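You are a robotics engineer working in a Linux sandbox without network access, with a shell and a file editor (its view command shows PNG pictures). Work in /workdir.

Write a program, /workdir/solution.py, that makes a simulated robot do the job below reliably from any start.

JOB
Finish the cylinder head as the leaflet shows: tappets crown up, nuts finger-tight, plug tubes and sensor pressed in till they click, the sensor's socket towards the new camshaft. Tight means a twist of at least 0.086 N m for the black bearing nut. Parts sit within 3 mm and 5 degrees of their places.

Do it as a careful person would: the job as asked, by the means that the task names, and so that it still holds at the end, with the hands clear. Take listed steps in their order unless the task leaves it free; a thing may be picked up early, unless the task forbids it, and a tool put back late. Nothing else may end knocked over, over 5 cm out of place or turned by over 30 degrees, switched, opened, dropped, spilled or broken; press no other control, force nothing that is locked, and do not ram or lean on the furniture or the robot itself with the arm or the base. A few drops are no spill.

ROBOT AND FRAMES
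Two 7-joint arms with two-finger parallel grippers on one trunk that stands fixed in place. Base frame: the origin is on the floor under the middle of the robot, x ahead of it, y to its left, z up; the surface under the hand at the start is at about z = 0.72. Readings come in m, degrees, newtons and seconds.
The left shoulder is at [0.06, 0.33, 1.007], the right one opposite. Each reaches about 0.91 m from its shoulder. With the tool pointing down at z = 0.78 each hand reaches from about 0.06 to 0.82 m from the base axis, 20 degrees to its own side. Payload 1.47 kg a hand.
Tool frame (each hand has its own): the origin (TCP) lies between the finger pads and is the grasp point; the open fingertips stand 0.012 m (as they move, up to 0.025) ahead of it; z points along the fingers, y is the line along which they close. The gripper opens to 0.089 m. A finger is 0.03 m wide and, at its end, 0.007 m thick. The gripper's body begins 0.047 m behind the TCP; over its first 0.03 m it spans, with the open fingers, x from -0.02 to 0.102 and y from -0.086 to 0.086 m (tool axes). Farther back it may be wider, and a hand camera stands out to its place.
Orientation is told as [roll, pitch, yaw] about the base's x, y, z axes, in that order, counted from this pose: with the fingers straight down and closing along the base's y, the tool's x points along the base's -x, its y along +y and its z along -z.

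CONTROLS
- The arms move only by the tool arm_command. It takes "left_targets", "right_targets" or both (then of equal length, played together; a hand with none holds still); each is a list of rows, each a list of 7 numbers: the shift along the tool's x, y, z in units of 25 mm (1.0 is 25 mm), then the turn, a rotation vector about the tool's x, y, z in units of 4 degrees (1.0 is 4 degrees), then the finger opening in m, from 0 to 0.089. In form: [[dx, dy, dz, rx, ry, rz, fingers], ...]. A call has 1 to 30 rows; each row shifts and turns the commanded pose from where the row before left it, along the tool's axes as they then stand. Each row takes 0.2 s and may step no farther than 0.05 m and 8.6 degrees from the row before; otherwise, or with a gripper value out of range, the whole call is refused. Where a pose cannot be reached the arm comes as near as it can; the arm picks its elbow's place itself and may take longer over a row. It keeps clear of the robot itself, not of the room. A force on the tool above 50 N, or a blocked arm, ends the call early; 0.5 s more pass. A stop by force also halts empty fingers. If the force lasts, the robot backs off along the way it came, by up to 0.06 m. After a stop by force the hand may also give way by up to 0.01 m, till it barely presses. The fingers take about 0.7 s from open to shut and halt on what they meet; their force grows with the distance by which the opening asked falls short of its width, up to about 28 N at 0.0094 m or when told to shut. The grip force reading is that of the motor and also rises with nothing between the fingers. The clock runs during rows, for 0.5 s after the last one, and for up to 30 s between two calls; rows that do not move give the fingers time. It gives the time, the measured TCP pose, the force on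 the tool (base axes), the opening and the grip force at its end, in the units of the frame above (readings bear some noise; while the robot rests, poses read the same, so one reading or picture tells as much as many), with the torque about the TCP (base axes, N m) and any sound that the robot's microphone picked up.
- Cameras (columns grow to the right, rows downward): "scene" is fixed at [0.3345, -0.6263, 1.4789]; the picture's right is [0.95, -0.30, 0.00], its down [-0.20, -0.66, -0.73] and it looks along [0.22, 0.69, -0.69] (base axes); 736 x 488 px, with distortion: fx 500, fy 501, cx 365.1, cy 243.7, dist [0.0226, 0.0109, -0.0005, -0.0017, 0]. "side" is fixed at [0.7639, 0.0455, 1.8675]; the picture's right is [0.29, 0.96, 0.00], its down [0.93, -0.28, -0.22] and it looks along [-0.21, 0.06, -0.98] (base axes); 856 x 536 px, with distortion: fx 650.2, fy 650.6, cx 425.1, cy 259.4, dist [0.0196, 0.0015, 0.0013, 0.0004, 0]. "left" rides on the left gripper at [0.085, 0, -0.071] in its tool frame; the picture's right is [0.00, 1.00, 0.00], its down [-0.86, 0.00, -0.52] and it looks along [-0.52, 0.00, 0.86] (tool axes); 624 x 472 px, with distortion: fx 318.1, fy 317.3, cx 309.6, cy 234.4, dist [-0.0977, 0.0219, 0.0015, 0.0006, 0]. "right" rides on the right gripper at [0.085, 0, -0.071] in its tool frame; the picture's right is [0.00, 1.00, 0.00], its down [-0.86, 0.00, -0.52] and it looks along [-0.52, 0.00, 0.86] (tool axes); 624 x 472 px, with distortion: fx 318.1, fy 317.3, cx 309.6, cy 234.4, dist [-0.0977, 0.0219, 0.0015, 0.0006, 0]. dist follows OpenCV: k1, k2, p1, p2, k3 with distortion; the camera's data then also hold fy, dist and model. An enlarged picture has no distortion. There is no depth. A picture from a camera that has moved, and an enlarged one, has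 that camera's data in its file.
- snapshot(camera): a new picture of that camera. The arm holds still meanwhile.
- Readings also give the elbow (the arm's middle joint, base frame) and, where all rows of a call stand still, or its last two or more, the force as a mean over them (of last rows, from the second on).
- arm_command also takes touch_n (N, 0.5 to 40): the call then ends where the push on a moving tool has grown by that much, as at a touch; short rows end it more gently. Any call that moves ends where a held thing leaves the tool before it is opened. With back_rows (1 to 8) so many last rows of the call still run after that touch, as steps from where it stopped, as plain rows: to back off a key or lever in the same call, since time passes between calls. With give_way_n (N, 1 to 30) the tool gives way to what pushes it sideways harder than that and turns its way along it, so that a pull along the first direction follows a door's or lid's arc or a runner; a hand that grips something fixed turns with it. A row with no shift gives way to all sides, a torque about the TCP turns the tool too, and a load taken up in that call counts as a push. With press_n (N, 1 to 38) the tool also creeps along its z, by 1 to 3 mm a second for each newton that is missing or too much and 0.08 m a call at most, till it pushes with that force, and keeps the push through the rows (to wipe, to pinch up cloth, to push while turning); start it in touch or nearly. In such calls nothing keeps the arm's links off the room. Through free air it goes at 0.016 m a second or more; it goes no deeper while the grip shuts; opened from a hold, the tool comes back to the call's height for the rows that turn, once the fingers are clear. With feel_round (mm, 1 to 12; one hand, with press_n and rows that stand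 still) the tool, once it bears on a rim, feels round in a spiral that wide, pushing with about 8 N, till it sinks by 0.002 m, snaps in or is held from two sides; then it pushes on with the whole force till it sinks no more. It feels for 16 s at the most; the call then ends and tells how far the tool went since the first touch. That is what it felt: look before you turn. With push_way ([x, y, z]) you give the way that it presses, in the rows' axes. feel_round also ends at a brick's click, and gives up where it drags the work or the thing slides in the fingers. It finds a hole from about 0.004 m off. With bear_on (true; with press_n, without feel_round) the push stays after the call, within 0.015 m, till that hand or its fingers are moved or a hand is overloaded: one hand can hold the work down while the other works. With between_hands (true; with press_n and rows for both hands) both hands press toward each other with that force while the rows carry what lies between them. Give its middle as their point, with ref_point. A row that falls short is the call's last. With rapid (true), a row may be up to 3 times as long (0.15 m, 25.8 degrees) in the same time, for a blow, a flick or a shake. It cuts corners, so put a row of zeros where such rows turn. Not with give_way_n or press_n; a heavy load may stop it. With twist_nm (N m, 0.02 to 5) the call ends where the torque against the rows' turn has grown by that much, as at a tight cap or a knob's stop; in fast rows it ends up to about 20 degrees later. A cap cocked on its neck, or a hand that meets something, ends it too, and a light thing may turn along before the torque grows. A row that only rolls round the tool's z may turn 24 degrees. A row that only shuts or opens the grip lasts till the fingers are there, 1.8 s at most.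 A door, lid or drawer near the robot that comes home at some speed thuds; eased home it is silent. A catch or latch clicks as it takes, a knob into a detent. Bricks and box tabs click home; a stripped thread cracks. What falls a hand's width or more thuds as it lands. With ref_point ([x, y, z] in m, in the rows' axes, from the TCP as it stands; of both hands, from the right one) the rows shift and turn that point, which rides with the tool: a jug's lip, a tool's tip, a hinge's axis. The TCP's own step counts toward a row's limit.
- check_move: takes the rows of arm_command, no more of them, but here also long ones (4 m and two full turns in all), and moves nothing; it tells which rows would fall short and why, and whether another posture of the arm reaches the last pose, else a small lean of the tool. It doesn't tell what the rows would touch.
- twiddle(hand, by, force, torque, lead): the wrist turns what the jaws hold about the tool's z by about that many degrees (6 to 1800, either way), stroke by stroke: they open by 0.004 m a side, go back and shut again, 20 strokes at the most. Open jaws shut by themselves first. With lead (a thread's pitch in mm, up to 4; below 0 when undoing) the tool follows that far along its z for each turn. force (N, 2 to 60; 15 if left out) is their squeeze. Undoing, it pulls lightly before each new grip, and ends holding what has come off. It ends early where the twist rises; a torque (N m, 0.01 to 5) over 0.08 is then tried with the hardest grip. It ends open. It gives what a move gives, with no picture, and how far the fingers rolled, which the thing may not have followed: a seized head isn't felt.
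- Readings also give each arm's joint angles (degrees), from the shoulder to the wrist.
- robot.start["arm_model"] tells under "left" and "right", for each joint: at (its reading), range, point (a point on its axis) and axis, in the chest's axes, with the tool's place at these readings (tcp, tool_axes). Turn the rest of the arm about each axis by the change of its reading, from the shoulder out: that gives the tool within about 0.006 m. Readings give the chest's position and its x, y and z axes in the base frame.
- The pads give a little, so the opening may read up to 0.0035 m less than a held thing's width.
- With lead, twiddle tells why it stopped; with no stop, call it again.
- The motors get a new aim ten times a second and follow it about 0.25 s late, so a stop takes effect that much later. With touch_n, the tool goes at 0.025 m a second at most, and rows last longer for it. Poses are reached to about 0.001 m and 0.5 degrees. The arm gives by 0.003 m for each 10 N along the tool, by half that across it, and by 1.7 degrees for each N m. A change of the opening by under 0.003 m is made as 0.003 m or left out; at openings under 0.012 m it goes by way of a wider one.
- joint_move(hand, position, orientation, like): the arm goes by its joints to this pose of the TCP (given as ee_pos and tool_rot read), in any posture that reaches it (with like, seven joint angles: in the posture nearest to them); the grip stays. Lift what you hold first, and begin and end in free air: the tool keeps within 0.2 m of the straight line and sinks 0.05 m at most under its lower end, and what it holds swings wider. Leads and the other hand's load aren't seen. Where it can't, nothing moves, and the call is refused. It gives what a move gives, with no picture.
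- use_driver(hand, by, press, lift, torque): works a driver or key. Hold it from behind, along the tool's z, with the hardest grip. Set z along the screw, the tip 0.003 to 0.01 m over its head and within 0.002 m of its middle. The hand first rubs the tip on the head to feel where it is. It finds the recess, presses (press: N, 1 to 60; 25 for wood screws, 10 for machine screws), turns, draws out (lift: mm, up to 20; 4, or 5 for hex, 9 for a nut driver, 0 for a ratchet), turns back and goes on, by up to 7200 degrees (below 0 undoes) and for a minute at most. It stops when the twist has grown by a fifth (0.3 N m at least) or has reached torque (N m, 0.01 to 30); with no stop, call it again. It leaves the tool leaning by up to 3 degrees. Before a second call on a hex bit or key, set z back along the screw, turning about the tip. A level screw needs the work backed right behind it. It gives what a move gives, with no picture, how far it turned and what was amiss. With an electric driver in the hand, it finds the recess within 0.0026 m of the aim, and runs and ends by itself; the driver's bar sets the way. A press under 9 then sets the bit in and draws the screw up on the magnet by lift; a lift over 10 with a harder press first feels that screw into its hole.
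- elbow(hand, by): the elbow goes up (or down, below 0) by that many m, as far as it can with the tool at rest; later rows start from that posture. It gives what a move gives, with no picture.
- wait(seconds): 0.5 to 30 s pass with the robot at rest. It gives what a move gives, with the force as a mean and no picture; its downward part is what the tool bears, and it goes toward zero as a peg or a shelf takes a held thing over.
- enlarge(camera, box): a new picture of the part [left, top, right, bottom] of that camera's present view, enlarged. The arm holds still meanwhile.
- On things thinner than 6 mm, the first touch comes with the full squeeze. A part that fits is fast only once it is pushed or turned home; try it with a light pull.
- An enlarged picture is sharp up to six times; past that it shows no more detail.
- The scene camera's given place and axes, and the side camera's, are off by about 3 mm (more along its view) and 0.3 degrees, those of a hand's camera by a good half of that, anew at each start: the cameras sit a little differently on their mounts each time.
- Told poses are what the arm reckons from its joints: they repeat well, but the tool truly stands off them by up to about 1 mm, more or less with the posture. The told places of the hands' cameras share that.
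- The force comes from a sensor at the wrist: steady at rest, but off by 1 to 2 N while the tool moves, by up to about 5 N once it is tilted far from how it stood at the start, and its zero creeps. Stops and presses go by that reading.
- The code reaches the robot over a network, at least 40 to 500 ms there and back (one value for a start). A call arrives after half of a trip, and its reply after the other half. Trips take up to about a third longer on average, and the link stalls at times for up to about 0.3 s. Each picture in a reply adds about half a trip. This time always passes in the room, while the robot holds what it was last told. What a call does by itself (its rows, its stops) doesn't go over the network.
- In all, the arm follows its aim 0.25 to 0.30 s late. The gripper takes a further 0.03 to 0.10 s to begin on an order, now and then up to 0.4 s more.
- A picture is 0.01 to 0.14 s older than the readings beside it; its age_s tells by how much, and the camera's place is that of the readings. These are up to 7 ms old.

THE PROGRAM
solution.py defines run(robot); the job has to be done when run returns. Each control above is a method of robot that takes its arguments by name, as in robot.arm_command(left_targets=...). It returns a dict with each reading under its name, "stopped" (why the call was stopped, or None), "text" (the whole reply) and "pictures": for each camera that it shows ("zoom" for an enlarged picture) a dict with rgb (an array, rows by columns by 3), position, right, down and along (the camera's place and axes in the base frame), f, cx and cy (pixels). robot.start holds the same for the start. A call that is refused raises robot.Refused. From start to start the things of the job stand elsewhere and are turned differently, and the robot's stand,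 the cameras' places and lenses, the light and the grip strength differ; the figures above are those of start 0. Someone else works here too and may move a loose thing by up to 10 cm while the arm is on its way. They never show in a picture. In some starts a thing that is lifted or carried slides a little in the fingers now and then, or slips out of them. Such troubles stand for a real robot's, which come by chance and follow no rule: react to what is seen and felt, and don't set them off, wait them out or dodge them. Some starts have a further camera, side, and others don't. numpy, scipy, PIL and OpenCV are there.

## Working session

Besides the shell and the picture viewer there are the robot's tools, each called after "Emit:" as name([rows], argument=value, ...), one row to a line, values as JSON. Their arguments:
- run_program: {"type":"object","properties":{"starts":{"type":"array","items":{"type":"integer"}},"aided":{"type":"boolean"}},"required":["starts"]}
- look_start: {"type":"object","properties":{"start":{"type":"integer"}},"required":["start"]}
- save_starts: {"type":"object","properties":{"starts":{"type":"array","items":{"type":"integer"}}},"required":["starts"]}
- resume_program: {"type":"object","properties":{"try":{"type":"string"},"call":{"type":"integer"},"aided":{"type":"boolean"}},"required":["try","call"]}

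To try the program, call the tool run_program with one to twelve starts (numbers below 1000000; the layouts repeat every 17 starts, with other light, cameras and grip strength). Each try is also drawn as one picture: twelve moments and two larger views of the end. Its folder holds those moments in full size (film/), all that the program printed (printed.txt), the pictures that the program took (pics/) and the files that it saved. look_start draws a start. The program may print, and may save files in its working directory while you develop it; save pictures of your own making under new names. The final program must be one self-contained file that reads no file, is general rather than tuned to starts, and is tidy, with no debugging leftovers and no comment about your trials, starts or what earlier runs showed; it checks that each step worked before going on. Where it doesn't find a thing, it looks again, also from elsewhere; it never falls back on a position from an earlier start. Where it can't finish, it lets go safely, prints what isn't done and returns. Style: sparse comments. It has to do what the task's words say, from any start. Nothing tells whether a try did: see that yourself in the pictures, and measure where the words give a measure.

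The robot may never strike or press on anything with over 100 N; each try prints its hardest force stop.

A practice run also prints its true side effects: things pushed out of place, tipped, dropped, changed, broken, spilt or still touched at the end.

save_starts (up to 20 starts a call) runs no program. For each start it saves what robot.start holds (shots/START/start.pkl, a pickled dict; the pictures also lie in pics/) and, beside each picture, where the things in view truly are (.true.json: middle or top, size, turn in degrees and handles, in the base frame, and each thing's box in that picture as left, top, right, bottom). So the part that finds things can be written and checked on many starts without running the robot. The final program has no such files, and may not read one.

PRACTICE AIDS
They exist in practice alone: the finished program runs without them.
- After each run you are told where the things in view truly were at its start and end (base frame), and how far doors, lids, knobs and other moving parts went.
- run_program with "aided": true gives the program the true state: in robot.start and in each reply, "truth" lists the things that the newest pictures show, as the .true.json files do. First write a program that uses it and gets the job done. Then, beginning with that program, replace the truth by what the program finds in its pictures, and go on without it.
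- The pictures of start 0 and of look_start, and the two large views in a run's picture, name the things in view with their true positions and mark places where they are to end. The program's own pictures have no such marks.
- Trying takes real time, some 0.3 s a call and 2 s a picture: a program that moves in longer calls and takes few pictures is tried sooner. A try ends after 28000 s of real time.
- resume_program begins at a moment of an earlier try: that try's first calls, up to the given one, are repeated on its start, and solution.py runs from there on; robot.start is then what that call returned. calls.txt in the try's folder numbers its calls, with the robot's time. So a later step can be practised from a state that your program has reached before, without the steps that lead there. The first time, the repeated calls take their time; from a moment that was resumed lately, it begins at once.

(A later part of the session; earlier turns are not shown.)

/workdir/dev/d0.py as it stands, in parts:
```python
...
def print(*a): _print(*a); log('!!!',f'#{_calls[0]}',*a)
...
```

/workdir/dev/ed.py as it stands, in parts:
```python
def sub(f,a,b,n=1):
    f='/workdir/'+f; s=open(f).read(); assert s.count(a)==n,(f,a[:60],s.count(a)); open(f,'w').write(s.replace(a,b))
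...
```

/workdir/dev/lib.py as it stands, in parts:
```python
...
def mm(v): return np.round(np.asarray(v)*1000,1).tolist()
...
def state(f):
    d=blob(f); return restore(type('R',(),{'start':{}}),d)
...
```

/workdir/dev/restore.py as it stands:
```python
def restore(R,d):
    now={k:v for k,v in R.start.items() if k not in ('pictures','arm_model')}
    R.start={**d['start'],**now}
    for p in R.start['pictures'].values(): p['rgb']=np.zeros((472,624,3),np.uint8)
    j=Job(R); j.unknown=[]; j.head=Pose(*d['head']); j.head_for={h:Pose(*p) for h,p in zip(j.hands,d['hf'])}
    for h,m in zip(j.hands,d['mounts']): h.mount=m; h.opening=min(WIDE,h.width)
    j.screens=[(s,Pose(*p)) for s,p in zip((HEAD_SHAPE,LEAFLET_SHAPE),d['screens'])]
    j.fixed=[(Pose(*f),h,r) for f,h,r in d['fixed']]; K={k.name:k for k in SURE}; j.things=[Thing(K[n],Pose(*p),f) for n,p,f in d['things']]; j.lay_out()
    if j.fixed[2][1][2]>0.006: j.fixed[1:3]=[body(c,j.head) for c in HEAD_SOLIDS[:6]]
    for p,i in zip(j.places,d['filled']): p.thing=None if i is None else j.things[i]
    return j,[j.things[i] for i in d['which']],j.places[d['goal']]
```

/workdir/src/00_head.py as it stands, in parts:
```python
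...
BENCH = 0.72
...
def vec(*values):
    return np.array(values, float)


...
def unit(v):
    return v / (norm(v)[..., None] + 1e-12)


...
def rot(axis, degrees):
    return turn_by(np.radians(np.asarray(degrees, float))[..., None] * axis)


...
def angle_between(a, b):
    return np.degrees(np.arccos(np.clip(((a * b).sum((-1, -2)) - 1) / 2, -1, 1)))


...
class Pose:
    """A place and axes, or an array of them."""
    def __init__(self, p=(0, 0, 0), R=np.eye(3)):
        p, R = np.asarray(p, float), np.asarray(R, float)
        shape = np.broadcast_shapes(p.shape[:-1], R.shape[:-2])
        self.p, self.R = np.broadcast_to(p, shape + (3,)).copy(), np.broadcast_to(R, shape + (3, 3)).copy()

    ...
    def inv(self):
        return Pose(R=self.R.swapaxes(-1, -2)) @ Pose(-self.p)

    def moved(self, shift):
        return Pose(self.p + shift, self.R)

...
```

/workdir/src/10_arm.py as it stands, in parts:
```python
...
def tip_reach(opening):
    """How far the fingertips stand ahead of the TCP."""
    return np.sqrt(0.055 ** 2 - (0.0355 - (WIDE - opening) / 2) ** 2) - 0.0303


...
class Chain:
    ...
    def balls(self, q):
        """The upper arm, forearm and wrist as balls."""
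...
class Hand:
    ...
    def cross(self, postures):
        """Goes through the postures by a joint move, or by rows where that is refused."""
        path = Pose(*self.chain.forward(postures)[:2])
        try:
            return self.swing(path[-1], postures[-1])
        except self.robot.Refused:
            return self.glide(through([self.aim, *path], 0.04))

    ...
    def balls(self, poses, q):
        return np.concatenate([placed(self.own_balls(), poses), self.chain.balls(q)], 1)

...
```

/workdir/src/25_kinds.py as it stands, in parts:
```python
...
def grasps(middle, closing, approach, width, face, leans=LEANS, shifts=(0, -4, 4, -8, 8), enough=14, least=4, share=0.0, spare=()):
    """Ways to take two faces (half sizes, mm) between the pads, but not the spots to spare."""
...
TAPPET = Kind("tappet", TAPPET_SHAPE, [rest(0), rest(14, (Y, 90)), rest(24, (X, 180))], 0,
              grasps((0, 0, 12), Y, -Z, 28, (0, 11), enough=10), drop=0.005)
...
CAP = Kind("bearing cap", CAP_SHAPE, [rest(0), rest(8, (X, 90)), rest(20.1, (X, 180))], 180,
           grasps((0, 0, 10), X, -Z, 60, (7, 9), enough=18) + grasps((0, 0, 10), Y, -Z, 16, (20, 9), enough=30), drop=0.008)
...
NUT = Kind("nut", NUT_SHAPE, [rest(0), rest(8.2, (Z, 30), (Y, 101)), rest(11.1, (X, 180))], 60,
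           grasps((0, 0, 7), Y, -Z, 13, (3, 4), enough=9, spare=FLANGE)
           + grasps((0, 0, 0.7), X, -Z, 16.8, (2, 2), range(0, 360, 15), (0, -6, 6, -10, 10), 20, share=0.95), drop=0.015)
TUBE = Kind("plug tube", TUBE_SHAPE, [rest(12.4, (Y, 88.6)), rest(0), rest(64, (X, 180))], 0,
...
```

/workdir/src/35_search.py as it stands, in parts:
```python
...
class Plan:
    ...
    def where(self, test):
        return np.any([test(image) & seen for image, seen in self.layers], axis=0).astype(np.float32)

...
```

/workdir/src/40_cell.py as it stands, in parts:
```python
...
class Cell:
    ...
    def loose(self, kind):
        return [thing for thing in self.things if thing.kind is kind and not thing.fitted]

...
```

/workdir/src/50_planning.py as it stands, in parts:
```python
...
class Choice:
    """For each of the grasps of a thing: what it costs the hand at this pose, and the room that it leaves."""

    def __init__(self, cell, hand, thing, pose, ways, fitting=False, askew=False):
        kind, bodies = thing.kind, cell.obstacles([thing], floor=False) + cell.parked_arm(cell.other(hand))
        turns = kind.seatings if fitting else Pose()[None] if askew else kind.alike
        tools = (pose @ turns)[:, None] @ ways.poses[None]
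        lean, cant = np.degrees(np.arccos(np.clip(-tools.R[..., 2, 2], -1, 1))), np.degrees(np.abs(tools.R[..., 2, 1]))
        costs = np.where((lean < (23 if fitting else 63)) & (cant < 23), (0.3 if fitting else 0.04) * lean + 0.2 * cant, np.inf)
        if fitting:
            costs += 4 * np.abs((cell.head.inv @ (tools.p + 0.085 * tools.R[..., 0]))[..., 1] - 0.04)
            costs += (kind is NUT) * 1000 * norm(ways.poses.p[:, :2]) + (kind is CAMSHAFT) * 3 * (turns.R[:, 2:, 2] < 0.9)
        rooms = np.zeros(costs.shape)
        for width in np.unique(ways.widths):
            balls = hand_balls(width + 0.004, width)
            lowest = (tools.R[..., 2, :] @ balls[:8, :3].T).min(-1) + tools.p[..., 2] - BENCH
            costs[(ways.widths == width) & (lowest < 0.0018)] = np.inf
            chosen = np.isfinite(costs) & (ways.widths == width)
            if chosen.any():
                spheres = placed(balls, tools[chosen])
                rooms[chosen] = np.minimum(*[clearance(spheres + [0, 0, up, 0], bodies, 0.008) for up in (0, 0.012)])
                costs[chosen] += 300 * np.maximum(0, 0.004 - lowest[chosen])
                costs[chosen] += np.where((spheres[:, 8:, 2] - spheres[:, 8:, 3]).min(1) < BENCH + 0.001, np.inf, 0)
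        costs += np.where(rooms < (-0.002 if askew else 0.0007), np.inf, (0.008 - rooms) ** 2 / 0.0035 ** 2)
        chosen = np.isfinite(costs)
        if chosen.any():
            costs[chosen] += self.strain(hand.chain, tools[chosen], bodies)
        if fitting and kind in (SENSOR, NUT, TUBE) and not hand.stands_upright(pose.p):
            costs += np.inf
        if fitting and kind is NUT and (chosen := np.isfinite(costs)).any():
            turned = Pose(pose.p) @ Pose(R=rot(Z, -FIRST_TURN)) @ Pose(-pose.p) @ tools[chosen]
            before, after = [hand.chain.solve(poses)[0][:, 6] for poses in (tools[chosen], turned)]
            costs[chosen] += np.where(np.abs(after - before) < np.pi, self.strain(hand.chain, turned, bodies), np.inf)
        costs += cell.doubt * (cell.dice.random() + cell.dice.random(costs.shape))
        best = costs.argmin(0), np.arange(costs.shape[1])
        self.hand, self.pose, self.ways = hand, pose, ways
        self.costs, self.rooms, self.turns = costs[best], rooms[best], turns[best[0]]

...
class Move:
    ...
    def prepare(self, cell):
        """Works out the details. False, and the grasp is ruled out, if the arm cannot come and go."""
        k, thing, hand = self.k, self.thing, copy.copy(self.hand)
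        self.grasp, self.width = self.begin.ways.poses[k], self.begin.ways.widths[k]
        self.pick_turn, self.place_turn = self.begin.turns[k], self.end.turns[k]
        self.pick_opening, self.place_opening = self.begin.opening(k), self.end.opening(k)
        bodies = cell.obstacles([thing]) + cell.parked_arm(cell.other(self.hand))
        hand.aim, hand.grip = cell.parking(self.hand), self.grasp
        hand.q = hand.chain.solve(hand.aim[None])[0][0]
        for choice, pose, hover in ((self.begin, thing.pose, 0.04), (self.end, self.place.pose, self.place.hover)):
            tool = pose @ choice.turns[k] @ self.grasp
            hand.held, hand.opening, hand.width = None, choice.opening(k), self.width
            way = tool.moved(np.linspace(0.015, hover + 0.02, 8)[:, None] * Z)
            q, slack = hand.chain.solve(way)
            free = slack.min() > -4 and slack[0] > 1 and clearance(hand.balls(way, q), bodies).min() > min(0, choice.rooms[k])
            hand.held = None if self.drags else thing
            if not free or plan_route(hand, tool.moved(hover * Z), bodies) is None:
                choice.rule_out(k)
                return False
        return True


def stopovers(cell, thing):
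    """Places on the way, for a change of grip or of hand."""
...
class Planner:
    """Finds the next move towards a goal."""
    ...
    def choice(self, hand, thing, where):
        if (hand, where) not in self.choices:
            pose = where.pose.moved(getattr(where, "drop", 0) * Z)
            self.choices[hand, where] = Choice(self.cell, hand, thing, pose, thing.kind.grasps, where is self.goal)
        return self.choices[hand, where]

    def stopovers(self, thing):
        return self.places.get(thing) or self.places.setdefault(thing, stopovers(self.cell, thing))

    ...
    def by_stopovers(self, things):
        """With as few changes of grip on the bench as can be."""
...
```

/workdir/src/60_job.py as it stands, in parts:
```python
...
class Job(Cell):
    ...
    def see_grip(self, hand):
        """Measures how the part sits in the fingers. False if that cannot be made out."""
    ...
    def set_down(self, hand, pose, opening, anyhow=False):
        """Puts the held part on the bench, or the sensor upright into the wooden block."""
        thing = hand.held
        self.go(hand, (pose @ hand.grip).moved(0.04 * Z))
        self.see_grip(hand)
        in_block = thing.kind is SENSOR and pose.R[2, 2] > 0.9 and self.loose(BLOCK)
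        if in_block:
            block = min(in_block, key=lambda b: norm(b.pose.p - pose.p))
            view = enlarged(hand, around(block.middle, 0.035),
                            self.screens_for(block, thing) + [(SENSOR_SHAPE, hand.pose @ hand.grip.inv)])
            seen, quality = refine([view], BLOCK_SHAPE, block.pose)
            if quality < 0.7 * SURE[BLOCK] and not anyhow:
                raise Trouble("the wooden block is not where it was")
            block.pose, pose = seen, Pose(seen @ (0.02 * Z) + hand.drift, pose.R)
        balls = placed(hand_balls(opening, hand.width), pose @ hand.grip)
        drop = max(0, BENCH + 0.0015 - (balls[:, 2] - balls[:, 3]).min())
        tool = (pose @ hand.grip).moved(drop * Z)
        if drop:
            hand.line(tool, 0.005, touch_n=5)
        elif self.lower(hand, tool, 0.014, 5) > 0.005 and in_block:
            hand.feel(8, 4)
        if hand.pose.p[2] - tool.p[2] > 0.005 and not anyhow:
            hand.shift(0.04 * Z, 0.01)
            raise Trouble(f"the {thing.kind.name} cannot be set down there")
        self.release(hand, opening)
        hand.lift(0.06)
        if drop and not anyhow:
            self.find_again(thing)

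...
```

```bash
cd /workdir && ls runs/035_start54/state16* runs/035_start65/state16* ; cd dev && (time python3 pl.py ../runs/035_start54/state16_1122.pkl) 2>&1 | tail -8; cat ../src/10_arm.py | sed -n 1,60p | cut -c1-170
```

```text
runs/035_start54/state16_1122.pkl
runs/035_start54/state16_1145.pkl
runs/035_start54/state16_1170.pkl
runs/035_start54/state16_1200.pkl
runs/035_start54/state16_1234.pkl
runs/035_start54/state16_1268.pkl
runs/035_start54/state16_1299.pkl
runs/035_start54/state16_1324.pkl
runs/035_start54/state16_1353.pkl
runs/035_start54/state16_1382.pkl
runs/035_start54/state16_1413.pkl
runs/035_start54/state16_1446.pkl
runs/035_start54/state16_1473.pkl
runs/035_start54/state16_1506.pkl
runs/035_start54/state16_1539.pkl
runs/035_start54/state16_1569.pkl
runs/035_start54/state16_1597.pkl
runs/035_start54/state16_1626.pkl
runs/035_start54/state16_1657.pkl
runs/035_start54/state16_1684.pkl
runs/035_start65/state16_1084.pkl
runs/035_start65/state16_1116.pkl
runs/035_start65/state16_1153.pkl
runs/035_start65/state16_1182.pkl
runs/035_start65/state16_1211.pkl
runs/035_start65/state16_1241.pkl
runs/035_start65/state16_1270.pkl
runs/035_start65/state16_1299.pkl
runs/035_start65/state16_1339.pkl
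runs/035_start65/state16_1367.pkl
runs/035_start65/state16_1398.pkl
runs/035_start65/state16_1428.pkl
runs/035_start65/state16_1459.pkl
runs/035_start65/state16_1488.pkl
runs/035_start65/state16_1523.pkl
runs/035_start65/state16_1552.pkl
runs/035_start65/state16_1582.pkl
runs/035_start65/state16_1611.pkl
runs/035_start65/state16_1642.pkl
runs/035_start65/state16_1675.pkl
  16 nut r c-0.2 w18 lean 0>0 room 8/8 sl[22, 22] [ 509. -282.] [ 514. -405.  729.] z-0.2 drop0.0 carry11/48 pinch 10s
  16 nut r c-0.2 w18 lean 0>0 room 8/8 sl[22, 22] [ 509. -402.] [ 514. -285.  729.] z-0.2 drop0.0 carry11/48 pinch 11s
  16 nut r c-0.2 w18 lean 0>0 room 8/8 sl[22, 22] [ 509. -282.] [ 514. -405.  729.] z-0.2 drop0.0 carry11/48 pinch 11s
  16 nut r c-0.2 w18 lean 0>0 room 8/8 sl[22, 22] [ 509. -402.] [ 514. -285.  729.] z-0.2 drop0.0 carry11/48 pinch 11s

real	1m7.170s
user	1m6.651s
sys	0m0.647s


# ---------------------------------------------------------------- the arms

PALM = MM * np.array([(x, y, -56, 11) for x in (-13, 13) for y in (-40, -20, 0, 20, 40)]
                     + [(0, s * y, z, r) for s in (-1, 1) for y, z, r in ((26, -80, 29), (20, -110, 34), (12, -145, 40))]
                     + [(x, y, z, 6) for y in (-11, 0, 11) for x, z in ((-40, -87), (-51, -87), (-51, -100), (-51, -114))]
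                     + [(x, y, z, 8) for y in (-6, 6) for x, z in ((100, -85), (94, -75), (84, -81), (90, -91))]
                     + [(50, 0, -113, 10), (67, 0, -102, 10), (0, 0, -185, 55), (0, 0, -250, 55)])


def tip_reach(opening):
    """How far the fingertips stand ahead of the TCP."""
    return np.sqrt(0.055 ** 2 - (0.0355 - (WIDE - opening) / 2) ** 2) - 0.0303


def hand_balls(opening, closing_to=None):
    """The gripper, camera and wrist as balls (x, y, z, radius) in the tool frame; the tips' corners come first."""
    h, t = opening / 2, tip_reach(closing_to or opening)
    balls = [(x, s * (h + y), t, 0) for x in (-0.015, 0.015) for y in (0, 0.007) for s in (-1, 1)]
    for s in (-1, 1):
        finger = [(x, 3.5, z, 3.5) for z in (3.5, 11, 19, 27, 35) for x in (-11.5, -6, 0, 6, 11.5)]
        finger += [(x, y, z, r) for x in (-4, 4) for y, z, r in
                   ((9, 13, 5), (9, 21, 5), (9, 29, 5), (9, 37, 5), (11, 45, 7), (21, 53, 7), (32, 61, 7), (44, 70, 8))]
        balls += [(x * MM, s * (h + y * MM), t - z * MM, r * MM) for x, y, z, r in finger]
    return np.vstack([balls, PALM])


def placed(balls, poses):
    middles = poses @ balls[:, :3]
    return np.concatenate([middles, np.broadcast_to(balls[:, 3:], (*middles.shape[:-1], 1))], -1)


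def finger_shape(opening):
    h, t = opening / 2 / MM, tip_reach(opening) / MM
    return Shape([np.array([(x, s * (h + y), t - z) for x in (-15.5, 15.5) for y, z in ((0, -0.5), (8, -0.5), (0, 70), (45, 70))])
                  for s in (-1, 1)], spacing=50)


class Chain:
    """Kinematics of one arm, for many poses at once."""

    def __init__(self, start, side):
        model = start["arm_model"][side]
        chest = Pose(start["chest position"], np.array(start["chest axes"]).T)
        self.at, self.range = np.radians(model["at"]), np.radians(model["range"])
        self.points = chest @ model["point"]
        self.axes = unit(np.array(model["axis"]) @ chest.R.T)
        self.tool = chest @ Pose(model["tcp"], np.array(model["tool_axes"]).T)
        self.shoulder = self.points[0]
        self.sign = np.sign(self.axes[0, 2])
        self.cross = np.array([np.cross(np.eye(3), a) for a in self.axes])

    def forward(self, q):
        R, t = np.tile(np.eye(3), (len(q), 1, 1)), np.zeros((len(q), 3))
        points, axes = [], []
        for point, axis, K, a in zip(self.points, self.axes, self.cross, (q - self.at).T[:, :, None, None]):
            points.append(R @ point + t)
            axes.append(R @ axis)
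            R = R @ (np.eye(3) + np.sin(a) * K + (1 - np.cos(a)) * (K @ K))
```

```bash
cd /workdir && cat src/20_room.py | cut -c1-190
```

```text
# ---------------------------------------------------------------- keeping clear

def body(corners, frame=Pose()):
    """The box round the corners (mm), or the upright cylinder if they lie in one: (frame, half sizes, rounding)."""
    middle, half = (corners.max(0) + corners.min(0)) / 2 * MM, np.ptp(corners, axis=0) / 2 * MM
    is_round = norm(corners[:, :2] * MM - middle[:2]).max() < 1.01 * half[:2].min()
    return frame @ Pose(middle), half, half[:2].min() * is_round


def roller(corners, frame):
    """The same for a box or cylinder that lies along y."""
    return body(lying(corners) * [1, -1, 1], frame @ Pose(R=rot(X, -90)))


def corner_gap(a, b):
    return np.hypot(np.maximum(a, 0), np.maximum(b, 0)) + np.minimum(np.maximum(a, b), 0)


def clearance(balls, bodies, most=0.04):
    """For each set of balls, the smallest gap to any of the bodies."""
    flat = balls.reshape(-1, 4).T.copy()
    middles, radii = flat[:3], flat[3]
    low, high = middles - radii - most, middles + radii + most
    lowest, highest, gaps = low.min(1), high.max(1), np.full(len(radii), most)
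    for frame, half, rounding in bodies:
        begin, end = frame.p - np.abs(frame.R) @ half, frame.p + np.abs(frame.R) @ half
        if np.all((end > lowest) & (begin < highest)):
            near = np.flatnonzero((low[2] < end[2]) & (low[1] < end[1]) & (high[1] > begin[1])
                                  & (low[0] < end[0]) & (high[0] > begin[0]))
            a, b, c = np.abs(frame.R.T @ (middles[:, near] - frame.p[:, None])) - half[:, None]
            side = corner_gap(a + rounding, b + rounding) - rounding
            gaps[near] = np.minimum(gaps[near], corner_gap(side, c) - radii[near])
    return gaps.reshape(balls.shape[:2]).min(1)


def between(a, b, step=0.02):
    n = int(np.ceil(max(norm(b.p - a.p) / step, angle_between(a.R, b.R) / 6) - 1e-4))
    return [a.towards(b, s) for s in np.linspace(0, 1, n + 1)[1:]]


def through(stations, step=0.02):
    return [pose for a, b in zip(stations, stations[1:]) for pose in between(a, b, step)]


def keeps_clear(hand, path, q, ends, bodies):
    """For each pose of a path, whether it has room enough; near the path's ends a little will do."""
    room = np.minimum(clearance(placed(hand.own_balls(), ends), bodies), 0.012) - 0.002
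    away = np.array([norm(path.p - end.p) + 0.002 * angle_between(path.R, end.R) for end in ends]).T
    return clearance(hand.balls(path, q), bodies) >= np.minimum(0.025, (room + 0.25 * np.maximum(0, away - 0.03)).min(1))


def plan_carry(hand, goal, bodies):
    """Rows that take the held part to the goal gently and no higher than need be; None if there is no such way."""
    chain, ends = hand.chain, Pose.stack([hand.aim, goal])
    postures, slack = chain.solve(ends)
    postures[0, 6] += 2 * np.pi * np.round((hand.q[6] - postures[0, 6]) / (2 * np.pi))
    count = 2 + int(max(norm(goal.p - hand.aim.p) / 0.012, np.degrees(np.abs(postures[1] - postures[0]).max()) / 4))
    shares, middle = np.linspace(0, 1, count)[:, None], hand.grip.inv @ hand.held.kind.middle
    q = postures[0] + shares * (postures[1] - postures[0])
    across, lowest = Pose(*chain.forward(q)[:2]), (ends @ middle[None])[:, 0, 2].min()
    across.p[:, 2] += lowest - (across @ middle[None])[:, 0, 2]
    needed = np.full(count, np.inf)
    for up in np.arange(0.24, -0.001, -0.015):
        needed[keeps_clear(hand, across.moved(up * Z), q + [0, -1.2 * up, 0, 0, 0, 0, 0], ends, bodies)] = up
    needed[[0, -1]] = ends.p[:, 2] - across.p[[0, -1], 2]
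    if np.isinf(needed).any():
        return None
    ups = (needed - 0.014 * np.maximum(0, np.abs(np.arange(count) - np.arange(count)[:, None]) - 1)).max(1)
    path = Pose.stack(through([hand.aim, *across.moved(ups[:, None] * Z)[1:-1], goal]) or [goal])
    q, left = chain.solve(path)
    smooth = np.abs(np.diff(np.r_[postures[0, 6], q[:, 6]])).max() < 1
    return list(path) if smooth and left.min() > min(0, slack.min()) - 4 and keeps_clear(hand, path, q, ends, bodies).all() else None


def plan_route(hand, goal, bodies):
    """Rows up, joint moves across and rows down to the goal, as low as keeps clear; None if there is no such way."""
    chain, ends = hand.chain, Pose.stack([hand.aim, goal])
    postures, slack = chain.solve(ends)
    postures[0] = hand.q

    def clear(q):
        return keeps_clear(hand, Pose(*chain.forward(q)[:2]), q, ends, bodies).all()

    def way_out(k, height):
        pose, up = ends[k], max(0, height - ends.p[k, 2])
        back = unit((chain.shoulder - pose.p) * [1, 1, 0])
        for first, inwards in ((0, 0), (0, 0.05), (0, -0.05), (0.04, 0.05), (0.04, 0.1), (0.07, 0.14)):
            knee, top = pose.moved(min(first, up) * Z), pose.moved(up * Z + inwards * back)
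            poses = [pose] + through([pose, knee, top], 0.03)
            q, left = chain.solve(Pose.stack(poses), [postures[k]] * len(poses))
            q[:, 6] += 2 * np.pi * np.round((postures[k, 6] - q[:, 6]) / (2 * np.pi))
            if len(poses) == 1:
                return poses, postures[k]
            if left[1:].min() > np.clip(slack[k], -20, 0) - 4 and np.ptp(q[:, 6]) < 2 and clear(q[1:]):
                return poses, q[-1]
        return None

    ways = [way_out(k, 0) for k in (0, 1)]
    for height, arch in itertools.product(np.arange(0.78, 1.2, 0.03) if slack[1] > -3 else (), (0, 0.3)):
        if not arch:
            ways = [way_out(k, height) or ways[k] for k in (0, 1)]
        (rise, first), (fall, last) = ways
        legs = 1 + int(max(abs(last[0] - first[0]) / 0.7, abs(last[6] - first[6]) / 2.2))
        legs += legs % 2 * (arch > 0)
        shares = np.linspace(0, 1, 20 * legs + 1)[1:, None]
        across = first + shares * (last - first) - arch * (1 - np.abs(2 * shares - 1)) * np.eye(7)[1]
        if (not arch or height > 0.95) and clear(across):
            return rise[1:], np.split(across, legs), fall[-2::-1] if len(fall) > 1 else []
    return None
```

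```bash
cd /workdir && sed -n 1,95p src/00_head.py | grep -n "def rot" -A 12 | head -40; cat dev/ed.py; cat dev/ch.py; cat dev/res.py
```

```text
38:def rot(axis, degrees):
39-    return turn_by(np.radians(np.asarray(degrees, float))[..., None] * axis)
40-
41-
42:def rotvec(matrix):
43-    return Rotation.from_matrix(matrix).as_rotvec()
44-
45-
46-def angle_between(a, b):
47-    return np.degrees(np.arccos(np.clip(((a * b).sum((-1, -2)) - 1) / 2, -1, 1)))
48-
49-
50-def heading(v):
51-    return np.degrees(np.arctan2(v[..., 1], v[..., 0]))
52-
53-
54-def aligning(a, b):
def sub(f,a,b,n=1):
    f='/workdir/'+f; s=open(f).read(); assert s.count(a)==n,(f,a[:60],s.count(a)); open(f,'w').write(s.replace(a,b))
def cut(f,a,b,new):
    f='/workdir/'+f; s=open(f).read(); i=s.index(a); k=s.index(b,i) if b else len(s); open(f,'w').write(s[:i]+new+s[k:])
H,S,A,RM,K,V,SE,C,P,J,D=['src/'+n+'.py' for n in '00_head 05_shapes 10_arm 20_room 25_kinds 30_view 35_search 40_cell 50_planning 60_job'.split()]+['dev/d0.py']

# ======== chaos
_rng=np.random.default_rng(int(time.time()*1000)%2**31); _ch={'left':None,'done':set()}
_pick=Job.pick
def pick(j,m):
    _ch['left']=None; _pick(j,m); key=next(i for i,p in enumerate(j.places) if not p.thing and p not in _ch['done'] or p is _ch.get('now'))
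    if key not in _ch['done'] and not m.drags and _rng.random()<{TAPPET:0.4,TUBE:0.5,SENSOR:0.5}.get(m.thing.kind,0.7):
        _ch['done'].add(key); _ch['left']=int(_rng.integers(1,19))
Job.pick=pick
_fill2=Job.fill
def fill(j,p):
    for q in j.places[:j.places.index(p)]: _ch['done'].add(q)
    _ch['now']=p; _fill2(j,p)
Job.fill=fill
_follow=Hand.follow
def follow(h,poses,**o):
    k=_ch['left']
    if k is None or not h.held or o or sys._getframe(1).f_code.co_name not in ('glide','travel'):
        if o and h.held: _ch['left']=None
        return _follow(h,poses,**o)
    if k>=len(poses):
        _ch['left']-=len(poses); return _follow(h,poses,**o)
    _ch['left']=None; rows=[]; t=h.held; h.held=None
    for i,pose in enumerate(poses[:k+3]):
        st=h.aim.inv@pose; h.aim=pose
        rows.append([*(st.p/0.025).tolist(),*(np.degrees(rotvec(st.R))/4).tolist(),0.0 if i<k else float(min(WIDE,h.held_width+0.008))])
    h.read(h.robot.arm_command(**{f'{h.side}_targets':rows})); h.opening=min(WIDE,h.held_width+0.008); _follow(h,[h.aim]*2); h.aim=h.pose
    t.pose=h.pose@h.grip.inv; log('  CHAOS at',mm(t.middle))
    raise Trouble(f'a {t.kind.name} slipped out of the fingers')
Hand.follow=follow
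# res.py state.pkl [experiment.py]  -> solution.py that resumes from that state (experiment defines exp(j,things,goal))
import sys,os,base64,subprocess
sys.path.insert(0,'/workdir/dev'); from lib import *
d=blob(os.path.abspath(sys.argv[1])); n=int(sys.argv[1][-8:-4])
t=open('/workdir/dev/restore.py').read()+f'''
import base64
def exp(j,things,goal):
    for p in j.places:
        if not p.thing: j.fill(p)
    j.withdraw()
'''+(open(sys.argv[2]).read() if len(sys.argv)>2 else '')+f'''
def run(robot):
    _calls[0]={n}
    try: exp(*restore(Spy(robot),pickle.loads(base64.b64decode({base64.b64encode(pickle.dumps(d))!r}))))
    except Exception: log(traceback.format_exc()[-900:])
    log('END',_calls[0],f'T{{time.time()-_t0:.0f}}')
'''
open('/tmp/tail.py','w').write(t); subprocess.run(['/workdir/dev/build.sh','dev/d0.py','/tmp/tail.py'])
```

```bash
cd /workdir/dev && cat > e_.py <<'EOF'
from ed import *
sub(K,'''           + grasps((0, 0, 0.7), X, -Z, 16.8, (2, 2), range(0, 360, 15), (0, -6, 6, -10, 10), 20, share=0.95), drop=0.015)''',
'''           + [way for roll in (0, 15, 30, 45) for way in
              grasps((0, 0, 0.7), rot(Z, roll) @ X, -Z, 16.8, (2, 2), range(0, 360, 15), (0, -6, 6, -10, 10), 20, share=0.95)[::2]],
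           drop=0.015)''')
sub(P,'''    def __init__(self, cell, hand, thing, pose, ways, fitting=False, askew=False):
''','''    def __init__(self, cell, hand, thing, pose, ways, fitting=False, askew=False, tilt=0):
''')
sub(P,'''        lean, cant = np''','''        if tilt:  # a part that is let go a little tilted falls upright
            down, middle = tools.R[..., 2], Pose(pose @ kind.middle)
            ease = np.clip(np.degrees(np.arccos(np.clip(-down[..., 2], -1, 1))) - 35, 0, tilt)
            tools = middle @ Pose(R=rot(unit(np.cross(Z, down + 1e-9)), ease)) @ middle.inv @ tools
        lean, cant = np''')
sub(P,'''        self.costs, self.rooms, self.turns = costs[best], rooms[best], turns[best[0]]''',
'''        self.costs, self.rooms, self.turns = costs[best], rooms[best], pose.inv @ tools[best] @ ways.poses.inv''')
sub(P,'''            pose = where.pose.moved(getattr(where, "drop", 0) * Z)
            self.choices[hand, where] = Choice(self.cell, hand, thing, pose, thing.kind.grasps, where is self.goal)''',
'''            drop = getattr(where, "drop", 0)
            self.choices[hand, where] = Choice(self.cell, hand, thing, where.pose.moved(drop * Z), thing.kind.grasps,
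                                               where is self.goal, tilt=2000 * drop * (where.pose.R[2, 2] > 0.99))''')
sub(J,'''        self.see_grip(hand)
        in_block''','''        self.see_grip(hand)
        held = hand.pose @ hand.grip.inv
        if swung := angle_between(held.R, pose.R) > 30:
            pose = Pose(pose @ thing.kind.middle - held.R @ thing.kind.middle, held.R)
        in_block''')
sub(J,'''        drop = max(0, BENCH + 0.0015 - (balls[:, 2] - balls[:, 3]).min())
''','''        sunk = BENCH - (pose @ np.vstack(thing.kind.shape.solids))[:, 2].min() if swung or thing.kind.drop else 0
        drop = max(0, BENCH + 0.0015 - (balls[:, 2] - balls[:, 3]).min(), sunk * (sunk > 0.001))
''')
sub(J,'''        if drop and not anyhow:''','''        if (drop or swung) and not anyhow:''')
EOF
python3 e_.py && sed -n 20,95p ../src/00_head.py && python3 -c "
from lib import *
print(len(NUT.grasps.rows))
for k in (TAPPET,CAP,NUT):
  print(k.name,[round((r@np.vstack(k.shape.solids))[:,2].min()*1000-BENCH*1000,2) for r in k.rests])
"
```

```text
def vec(*values):
    return np.array(values, float)


def norm(v):
    return np.linalg.norm(v, axis=-1)


def unit(v):
    return v / (norm(v)[..., None] + 1e-12)


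def turn_by(vector):
    return Rotation.from_rotvec(vector).as_matrix()


def rot(axis, degrees):
    return turn_by(np.radians(np.asarray(degrees, float))[..., None] * axis)


def rotvec(matrix):
    return Rotation.from_matrix(matrix).as_rotvec()


def angle_between(a, b):
    return np.degrees(np.arccos(np.clip(((a * b).sum((-1, -2)) - 1) / 2, -1, 1)))


def heading(v):
    return np.degrees(np.arctan2(v[..., 1], v[..., 0]))


def aligning(a, b):
    """The shortest turn that takes the direction a to b."""
    return turn_by(unit(np.cross(a, b)) * np.arccos(np.clip((a * b).sum(-1, keepdims=True), -1, 1)))


class Pose:
    """A place and axes, or an array of them."""

    def __init__(self, p=(0, 0, 0), R=np.eye(3)):
        p, R = np.asarray(p, float), np.asarray(R, float)
        shape = np.broadcast_shapes(p.shape[:-1], R.shape[:-2])
        self.p, self.R = np.broadcast_to(p, shape + (3,)).copy(), np.broadcast_to(R, shape + (3, 3)).copy()

    @staticmethod
    def stack(poses):
        return Pose([a.p for a in poses], [a.R for a in poses])

    def __getitem__(self, index):
        return Pose(self.p[index], self.R[index])

    def __matmul__(self, other):
        if isinstance(other, Pose):
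            return Pose(self.p + (self.R @ other.p[..., None])[..., 0], self.R @ other.R)
        return np.asarray(other, float) @ self.R.swapaxes(-1, -2) + (self.p if self.p.ndim == 1 else self.p[:, None])

    @property
    def inv(self):
        return Pose(R=self.R.swapaxes(-1, -2)) @ Pose(-self.p)

    def moved(self, shift):
        return Pose(self.p + shift, self.R)

    def varied(self, x):
        """Shifted by x[:3] and turned about its origin by the rotation vector x[3:6]."""
        return Pose(self.p + x[:3], turn_by(x[3:6]) @ self.R)

    def towards(self, other, share):
        return Pose(self.p + share * (other.p - self.p), self.R @ turn_by(share * rotvec(self.R.T @ other.R)))


def tool_axes(yaw):
    return rot(Z, yaw) @ DOWN
1560
tappet [np.float64(0.0), np.float64(0.0), np.float64(0.0)]
bearing cap [np.float64(0.0), np.float64(-0.05), np.float64(0.1)]
nut [np.float64(0.0), np.float64(-0.36), np.float64(0.0)]
```

```bash
cd /workdir/dev && cat > e_.py <<'EOF'
from ed import *
sub(H,'''    return Rotation.from_rotvec(vector).as_matrix()''','''    return Rotation.from_rotvec(np.reshape(vector, (-1, 3))).as_matrix().reshape(*np.shape(vector), 3)''')
EOF
python3 e_.py && for f in 54/state16_1122 54/state16_1145 65/state16_1084 65/state16_1116; do echo $f; timeout 200 python3 pl.py ../runs/035_start$f.pkl 2>&1 | head -4; done
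```

```text
54/state16_1122
  16 nut r c2.3 w16 lean 0>0 room 5/8 sl[29, 21] [ 578. -206.] [ 514. -285.  729.] z-0.2 drop0.0 carry9/49 pinch 3s
  16 nut r c-0.2 w18 lean 0>0 room 8/8 sl[22, 22] [ 509. -282.] [ 514. -405.  729.] z-0.2 drop0.0 carry11/48 pinch 14s
  16 nut r c-0.2 w18 lean 0>0 room 8/8 sl[22, 22] [ 509. -402.] [ 514. -285.  729.] z-0.2 drop0.0 carry11/48 pinch 14s
  16 nut r c-0.2 w18 lean 0>0 room 8/8 sl[22, 22] [ 509. -282.] [ 514. -405.  729.] z-0.2 drop0.0 carry11/48 pinch 16s
54/state16_1145
  16 nut r c0.0 w18 lean 0>0 room 8/8 sl[22, 22] [ 506. -281.] [ 514. -403.  728.] z-0.1 drop0.0 carry11/49 pinch 16s
  16 nut r c0.0 w18 lean 0>0 room 8/8 sl[22, 22] [ 509. -402.] [ 514. -283.  728.] z-0.1 drop0.0 carry11/48 pinch 14s
  16 nut r c0.0 w18 lean 0>0 room 8/8 sl[22, 22] [ 509. -282.] [ 514. -403.  728.] z-0.1 drop0.0 carry10/48 pinch 15s
  16 nut r c0.0 w18 lean 0>0 room 8/8 sl[22, 22] [ 509. -402.] [ 514. -283.  728.] z-0.1 drop0.0 carry11/48 pinch 15s
65/state16_1084
  16 nut l c7.1 w13 lean 0>0 room 3/4 sl[22, 40] [381.   5.] GOAL carry45/166  2s
65/state16_1116
  16 nut l c1.5 w16 lean 0>0 room 8/8 sl[17, 31] [279. -11.] [ 330. -156.  728.] z-0.1 drop0.0 carry13/62 pinch 3s
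  16 nut l c0.4 w20 lean 0>0 room 8/8 sl[31, 40] [ 329. -151.] [ 450. -217.  728.] z-0.1 drop0.0 carry12/48 pinch 16s
  16 nut r c0.4 w20 lean 0>0 room 8/8 sl[18, 21] [ 449. -212.] [ 510. -337.  728.] z-0.1 drop0.0 carry12/48 pinch 16s
  16 nut r c0.3 w20 lean 0>0 room 8/8 sl[21, 21] [ 509. -332.] [ 490. -457.  728.] z-0.1 drop0.0 carry11/48 pinch 17s
```

```bash
cd /workdir/dev && cat > a.py <<'EOF'
from lib import *
j,th,goal=state('../runs/035_start54/state16_1145.pkl')
t=j.loose(NUT)[0]; print(mm(t.middle),t.pose.R[2], (t.pose@np.vstack(NUT.shape.solids))[:,2].min())
P=Planner(j,goal); W=NUT.grasps
ang=np.degrees(np.arccos(np.clip(-W.poses.R[:,2,2],-1,1))).round()*np.sign(W.poses.R[:,2,0]+1e-9)
def show(c):
    f=np.isfinite(c.costs); return [(w,sorted(set(ang[f&(np.abs(W.widths-w)<1e-4)].astype(int).tolist()))) for w in (0.013,0.0168)]
print('pick',show(P.choice(j.right,t,t)))
ps=P.stopovers(t); print(len(ps))
for p in [p for p in ps if p.pose.R[2,2]>0.99][:6]: print(mm(p.pose.p),p.drop,show(P.choice(j.right,t,p)))
EOF
python3 a.py
```

```text
[506.0, -281.2, 728.7] [-0.92  0.38 -0.1 ] 0.7207811054877534
pick [(0.013, []), (0.0168, [-120, -105, -90, 60, 75, 90])]
64
[329.7, -101.9, 720.0] 0 [(0.013, [-45, -30, -15, -7, 0, 7, 15, 30, 45]), (0.0168, [])]
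[329.7, -101.9, 720.0] 0.015 [(0.013, [-45, -30, -15, -7, 0, 7, 15, 30, 45]), (0.0168, [-75, -60, -45, -30, -15, 0, 15, 30, 45, 60, 75, 90])]
[349.5, -221.9, 720.0] 0 [(0.013, [-45, -30, -15, -7, 0, 7, 15, 30, 45]), (0.0168, [])]
[349.5, -221.9, 720.0] 0.015 [(0.013, [-45, -30, -15, -7, 0, 7, 15, 30, 45]), (0.0168, [-75, -60, -45, -30, -15, 0, 15, 30, 45, 60, 75, 90])]
[509.5, -282.2, 720.0] 0 [(0.013, [-45, -30, -15, -7, 0, 7, 15, 30, 45]), (0.0168, [])]
[509.5, -282.2, 720.0] 0.015 [(0.013, [-45, -30, -15, -7, 0, 7, 15, 30, 45]), (0.0168, [-75, -60, -45, -30, -15, 0, 15, 30, 45, 60, 75, 90])]
```

```bash
cd /workdir/dev && cat >> a.py <<'EOF'
L=P.by_stopovers([t]); print(len(L))
for i in range(4):
    c,m=min(P.by_stopovers([t]),key=lambda l:l[0],default=(0,None))
    if m is None: print('none'); break
    print(round(c,1),m.hand.side,ang[m.k],W.widths[m.k],mm(m.place.pose.p),m.place.drop,m.place.pose.R[2,2].round(1),m.begin.costs[m.k].round(1),m.end.costs[m.k].round(1),m.prepare(j))
a=P.choice(j.right,t,t); b=P.choice(j.right,t,[p for p in ps if p.pose.R[2,2]>0.99][5])
for name,c in (('pick',a),('put',b)):
    f=np.isfinite(c.costs)&(W.widths>0.015)&(np.abs(ang)>=60)&(np.abs(ang)<=90)
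    tip=(W.poses.inv@vec(0,0,0.0007)[None])[:,0]
    print(name,sorted({(int(ang[k]),round(tip[k,0]*1000),round(tip_reach(0.0168)*1000-tip[k,2]*1000,1)) for k in np.flatnonzero(f)}))
EOF
python3 a.py | tail -7 | sed 's/np.float64//g' | cut -c1-900
```

```text
[349.5, -221.9, 720.0] 0.015 [(0.013, [-45, -30, -15, -7, 0, 7, 15, 30, 45]), (0.0168, [-75, -60, -45, -30, -15, 0, 15, 30, 45, 60, 75, 90])]
[509.5, -282.2, 720.0] 0 [(0.013, [-45, -30, -15, -7, 0, 7, 15, 30, 45]), (0.0168, [])]
[509.5, -282.2, 720.0] 0.015 [(0.013, [-45, -30, -15, -7, 0, 7, 15, 30, 45]), (0.0168, [-75, -60, -45, -30, -15, 0, 15, 30, 45, 60, 75, 90])]
0
none
pick [(-90, -10, (3.5)), (-90, -6, (3.5)), (-90, 0, (3.5)), (60, 10, (2.8)), (75, 10, (3.1)), (90, 0, (3.5))]
put [(-75, 0, (4.6)), (-75, 6, (4.6)), (-75, 6, (7.6)), (-75, 6, (10.6)), (-75, 10, (4.6)), (-75, 10, (7.6)), (-75, 10, (10.6)), (-60, 0, (4.3)), (-60, 6, (4.3)), (-60, 6, (7.3)), (-60, 6, (10.3)), (-60, 10, (4.3)), (-60, 10, (7.3)), (-60, 10, (10.3)), (60, -10, (2.8)), (60, -10, (5.8)), (60, -10, (8.8)), (60, -6, (2.8)), (60, -6, (5.8)), (60, -6, (8.8)), (60, 0, (2.8)), (60, 0, (5.8)), (60, 6, (2.8)), (75, -10, (3.1)), (75, -10, (6.1)), (75, -10, (9.1)), (75, -6, (3.1)), (75, -6, (6.1)), (75, -6, (9.1)), (75, 0, (3.1)), (90, -10, (3.5)), (90, -10, (6.5)), (90, -10, (9.5)), (90, -6, (3.5)), (90, -6, (6.5)), (90, -6, (9.5))]
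```

```bash
cd /workdir/dev && cat > e_.py <<'EOF'
from ed import *
sub(K,'''           drop=0.015)''','''           drop=0.02)''')
sub(P,'''fitting=False, askew=False, tilt=0):''','''fitting=False, askew=False, drop=0.0):''')
sub(P,'''        if tilt:  # a part that is let go a little tilted falls upright
''','''        if drop and pose.R[2, 2] > 0.99:  # a part that is let go a little tilted falls upright
''')
sub(P,'''- 35, 0, tilt)''','''- 35, 0, 2000 * drop)''')
sub(P,'''            lowest = (tools.R[..., 2, :] @ balls[:8, :3].T).min(-1) + tools.p[..., 2] - BENCH
''','''            lowest = (tools.R[..., 2, :] @ balls[:8, :3].T).min(-1) + tools.p[..., 2] - BENCH
''')
sub(P,'''np.maximum(0, 0.004 - lowest[chosen])''','''np.maximum(0, 0.004 + drop - lowest[chosen])''')
sub(P,'''                                               where is self.goal, tilt=2000 * drop * (where.pose.R[2, 2] > 0.99))''',
'''                                               where is self.goal, drop=drop)''')
EOF
python3 e_.py && for f in 54/state16_1122 54/state16_1145 65/state16_1116; do echo $f; timeout 200 python3 pl.py ../runs/035_start$f.pkl 2>&1 | head -4; done; python3 a.py | sed -n '/^[0-9]*$/,$p' | tail -7 | head -5 | cut -c1-200
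```

```text
54/state16_1122
  16 nut r c2.3 w16 lean 0>0 room 5/8 sl[29, 21] [ 578. -206.] [ 514. -285.  729.] z-0.2 drop0.0 carry9/49 pinch 4s
  16 nut l c20.8 w17 lean 27>35 room 8/8 sl[26, 32] [ 509. -282.] [ 509. -282.  720.] z1.0 drop0.02 carry36/48  16s
  16 nut r c17.1 w13 lean 20>30 room 8/8 sl[41, 21] [ 509. -282.] [ 509. -282.  720.] z1.0 drop0.02 carry32/46  16s
  16 nut r c4.9 w13 lean 0>0 room 8/4 sl[21, 41] [ 509. -282.] GOAL carry40/166  1s
54/state16_1145
  16 nut r c21.7 w17 lean 9>50 room 8/8 sl[19, 18] [ 506. -281.] [ 509. -282.  720.] z1.0 drop0.02 carry19/49  19s
  16 nut l c28.2 w13 lean 26>15 room 8/5 sl[26, 59] [ 509. -282.] GOAL carry40/166  1s
65/state16_1116
  16 nut l c1.5 w16 lean 0>0 room 8/8 sl[17, 31] [279. -11.] [ 330. -156.  728.] z-0.1 drop0.0 carry13/62 pinch 3s
  16 nut r c23.6 w17 lean 8>50 room 8/8 sl[7, 12] [ 329. -151.] [ 449. -212.  720.] z1.0 drop0.02 carry27/48  22s
  16 nut l c17.1 w13 lean 20>30 room 8/8 sl[38, 30] [ 449. -212.] [ 449. -212.  720.] z1.0 drop0.02 carry34/46  20s
  16 nut l c4.2 w13 lean 0>0 room 8/4 sl[40, 40] [ 449. -212.] GOAL carry30/166  2s
16
24.8 right -90.0 0.016800000000000002 [509.5, -282.2, 720.0] 0.02 1.0 2.5 6.8 False
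24.8 right -90.0 0.016800000000000002 [509.5, -282.2, 720.0] 0.02 1.0 2.5 6.8 False
25.0 right -90.0 0.016800000000000002 [329.7, -101.9, 720.0] 0.02 1.0 2.5 6.8 False
25.0 right -90.0 0.016800000000000002 [329.7, -101.9, 720.0] 0.02 1.0 2.5 6.8 False
```

```bash
cd /workdir/dev && cat > e_.py <<'EOF'
from ed import *
sub(P,'''        for choice, pose, hover in ((self.begin, thing.pose, 0.04), (self.end, self.place.pose, self.place.hover)):
            tool = pose @ choice.turns[k] @ self.grasp''','''        for choice, hover in ((self.begin, 0.04), (self.end, self.place.hover)):
            tool = choice.pose @ choice.turns[k] @ self.grasp''')
EOF
python3 e_.py && for f in 54/state16_1145 ; do echo $f; timeout 200 python3 pl.py ../runs/035_start$f.pkl 2>&1 | head -1; done; python3 res.py ../runs/035_start54/state16_1145.pkl; cat e2.py; head -3 ../runs/035_start54/calls.txt; ls ../runs | tail -3
```

```text
54/state16_1145
  16 nut r c19.9 w17 lean 9>50 room 8/8 sl[19, 36] [ 506. -281.] [ 509. -282.  720.] z1.0 drop0.02 carry19/49  18s
def exp(j,things,goal):
    nut=min(j.loose(NUT),key=lambda t:norm(t.middle-vec(.564,-.237,.725)))
    for t in j.loose(NUT): t.fitted=t is not nut
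    nut.pose=Pose([.552,-.11,.835]); j.find_again(nut); j.fill(goal)
1 2.7 s joint_move
2 6.5 s joint_move
3 9.0 s joint_move
034_start62
035_start54
035_start65
```

Emit:
resume_program(try="035_start54", call=1145)

```text
start 54: the program ran to its end; ended at 4044 s after 486 calls; force stops 0; side effects: none; picture: runs/036_start54/film.png
truly, at the start (base frame, m): bucket tappet middle [0.604, 0.324, 0.732], turned -109.0 degrees; bucket tappet middle [0.514, 0.571, 0.732], turned 118.0 degrees; bucket tappet middle [0.506, 0.411, 0.732], turned 59.0 degrees; bucket tappet middle [0.411, 0.35, 0.732], turned -45.0 degrees; bucket tappet middle [0.492, 0.499, 0.732], turned 167.0 degrees; bucket tappet middle [0.308, 0.383, 0.732], turned 32.0 degrees; inlet camshaft middle [0.327, 0.111, 0.75], turned -90.0 degrees; bearing cap middle [0.512, -0.3, 0.73], turned -174.0 degrees; bearing cap middle [0.563, -0.118, 0.73], turned -160.0 degrees; bearing cap middle [0.655, 0.034, 0.73], turned 50.0 degrees; black bearing nut middle [0.665, -0.273, 0.725], turned -51.0 degrees; black bearing nut middle [0.59, -0.236, 0.725], turned 136.0 degrees; plug tube middle [0.775, 0.389, 0.733], turned 154.0 degrees; black bearing nut middle [0.376, -0.12, 0.725], turned -102.0 degrees; black bearing nut middle [0.352, -0.157, 0.725], turned 87.0 degrees; plug tube middle [0.631, 0.412, 0.733], turned 128.0 degrees
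truly, at the end (base frame, m): bucket tappet middle [0.448, 0.075, 0.788], turned -38.0 degrees; bucket tappet middle [0.448, 0.157, 0.788], turned 99.0 degrees; bucket tappet middle [0.448, 0.039, 0.788], turned 122.0 degrees; bucket tappet middle [0.448, -0.007, 0.788], turned -21.0 degrees; bucket tappet middle [0.448, 0.121, 0.788], turned 120.0 degrees; bucket tappet middle [0.448, 0.203, 0.788], turned -49.0 degrees; inlet camshaft middle [0.448, 0.111, 0.815], turned -90.0 degrees; bearing cap middle [0.448, 0.016, 0.826], turned -90.0 degrees; bearing cap middle [0.448, 0.18, 0.826], turned -90.0 degrees; bearing cap middle [0.448, 0.098, 0.826], turned 90.0 degrees; black bearing nut middle [0.427, 0.18, 0.841], turned 14.0 degrees; black bearing nut middle [0.469, 0.18, 0.841], turned -106.0 degrees; plug tube middle [0.515, 0.098, 0.808], turned 45.0 degrees; black bearing nut middle [0.469, 0.016, 0.841], turned 73.0 degrees; black bearing nut middle [0.469, 0.098, 0.841], turned -166.0 degrees; plug tube middle [0.515, 0.016, 0.808], turned 151.0 degrees
Trying again: a plug tube slipped out of the fingers.
Trying again: a plug tube slipped out of the fingers.
Trying again: a plug tube slipped out of the fingers.
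Looking from elsewhere: the left arm was stopped on its way.
Trying again: a plug tube slipped out of the fingers.
```

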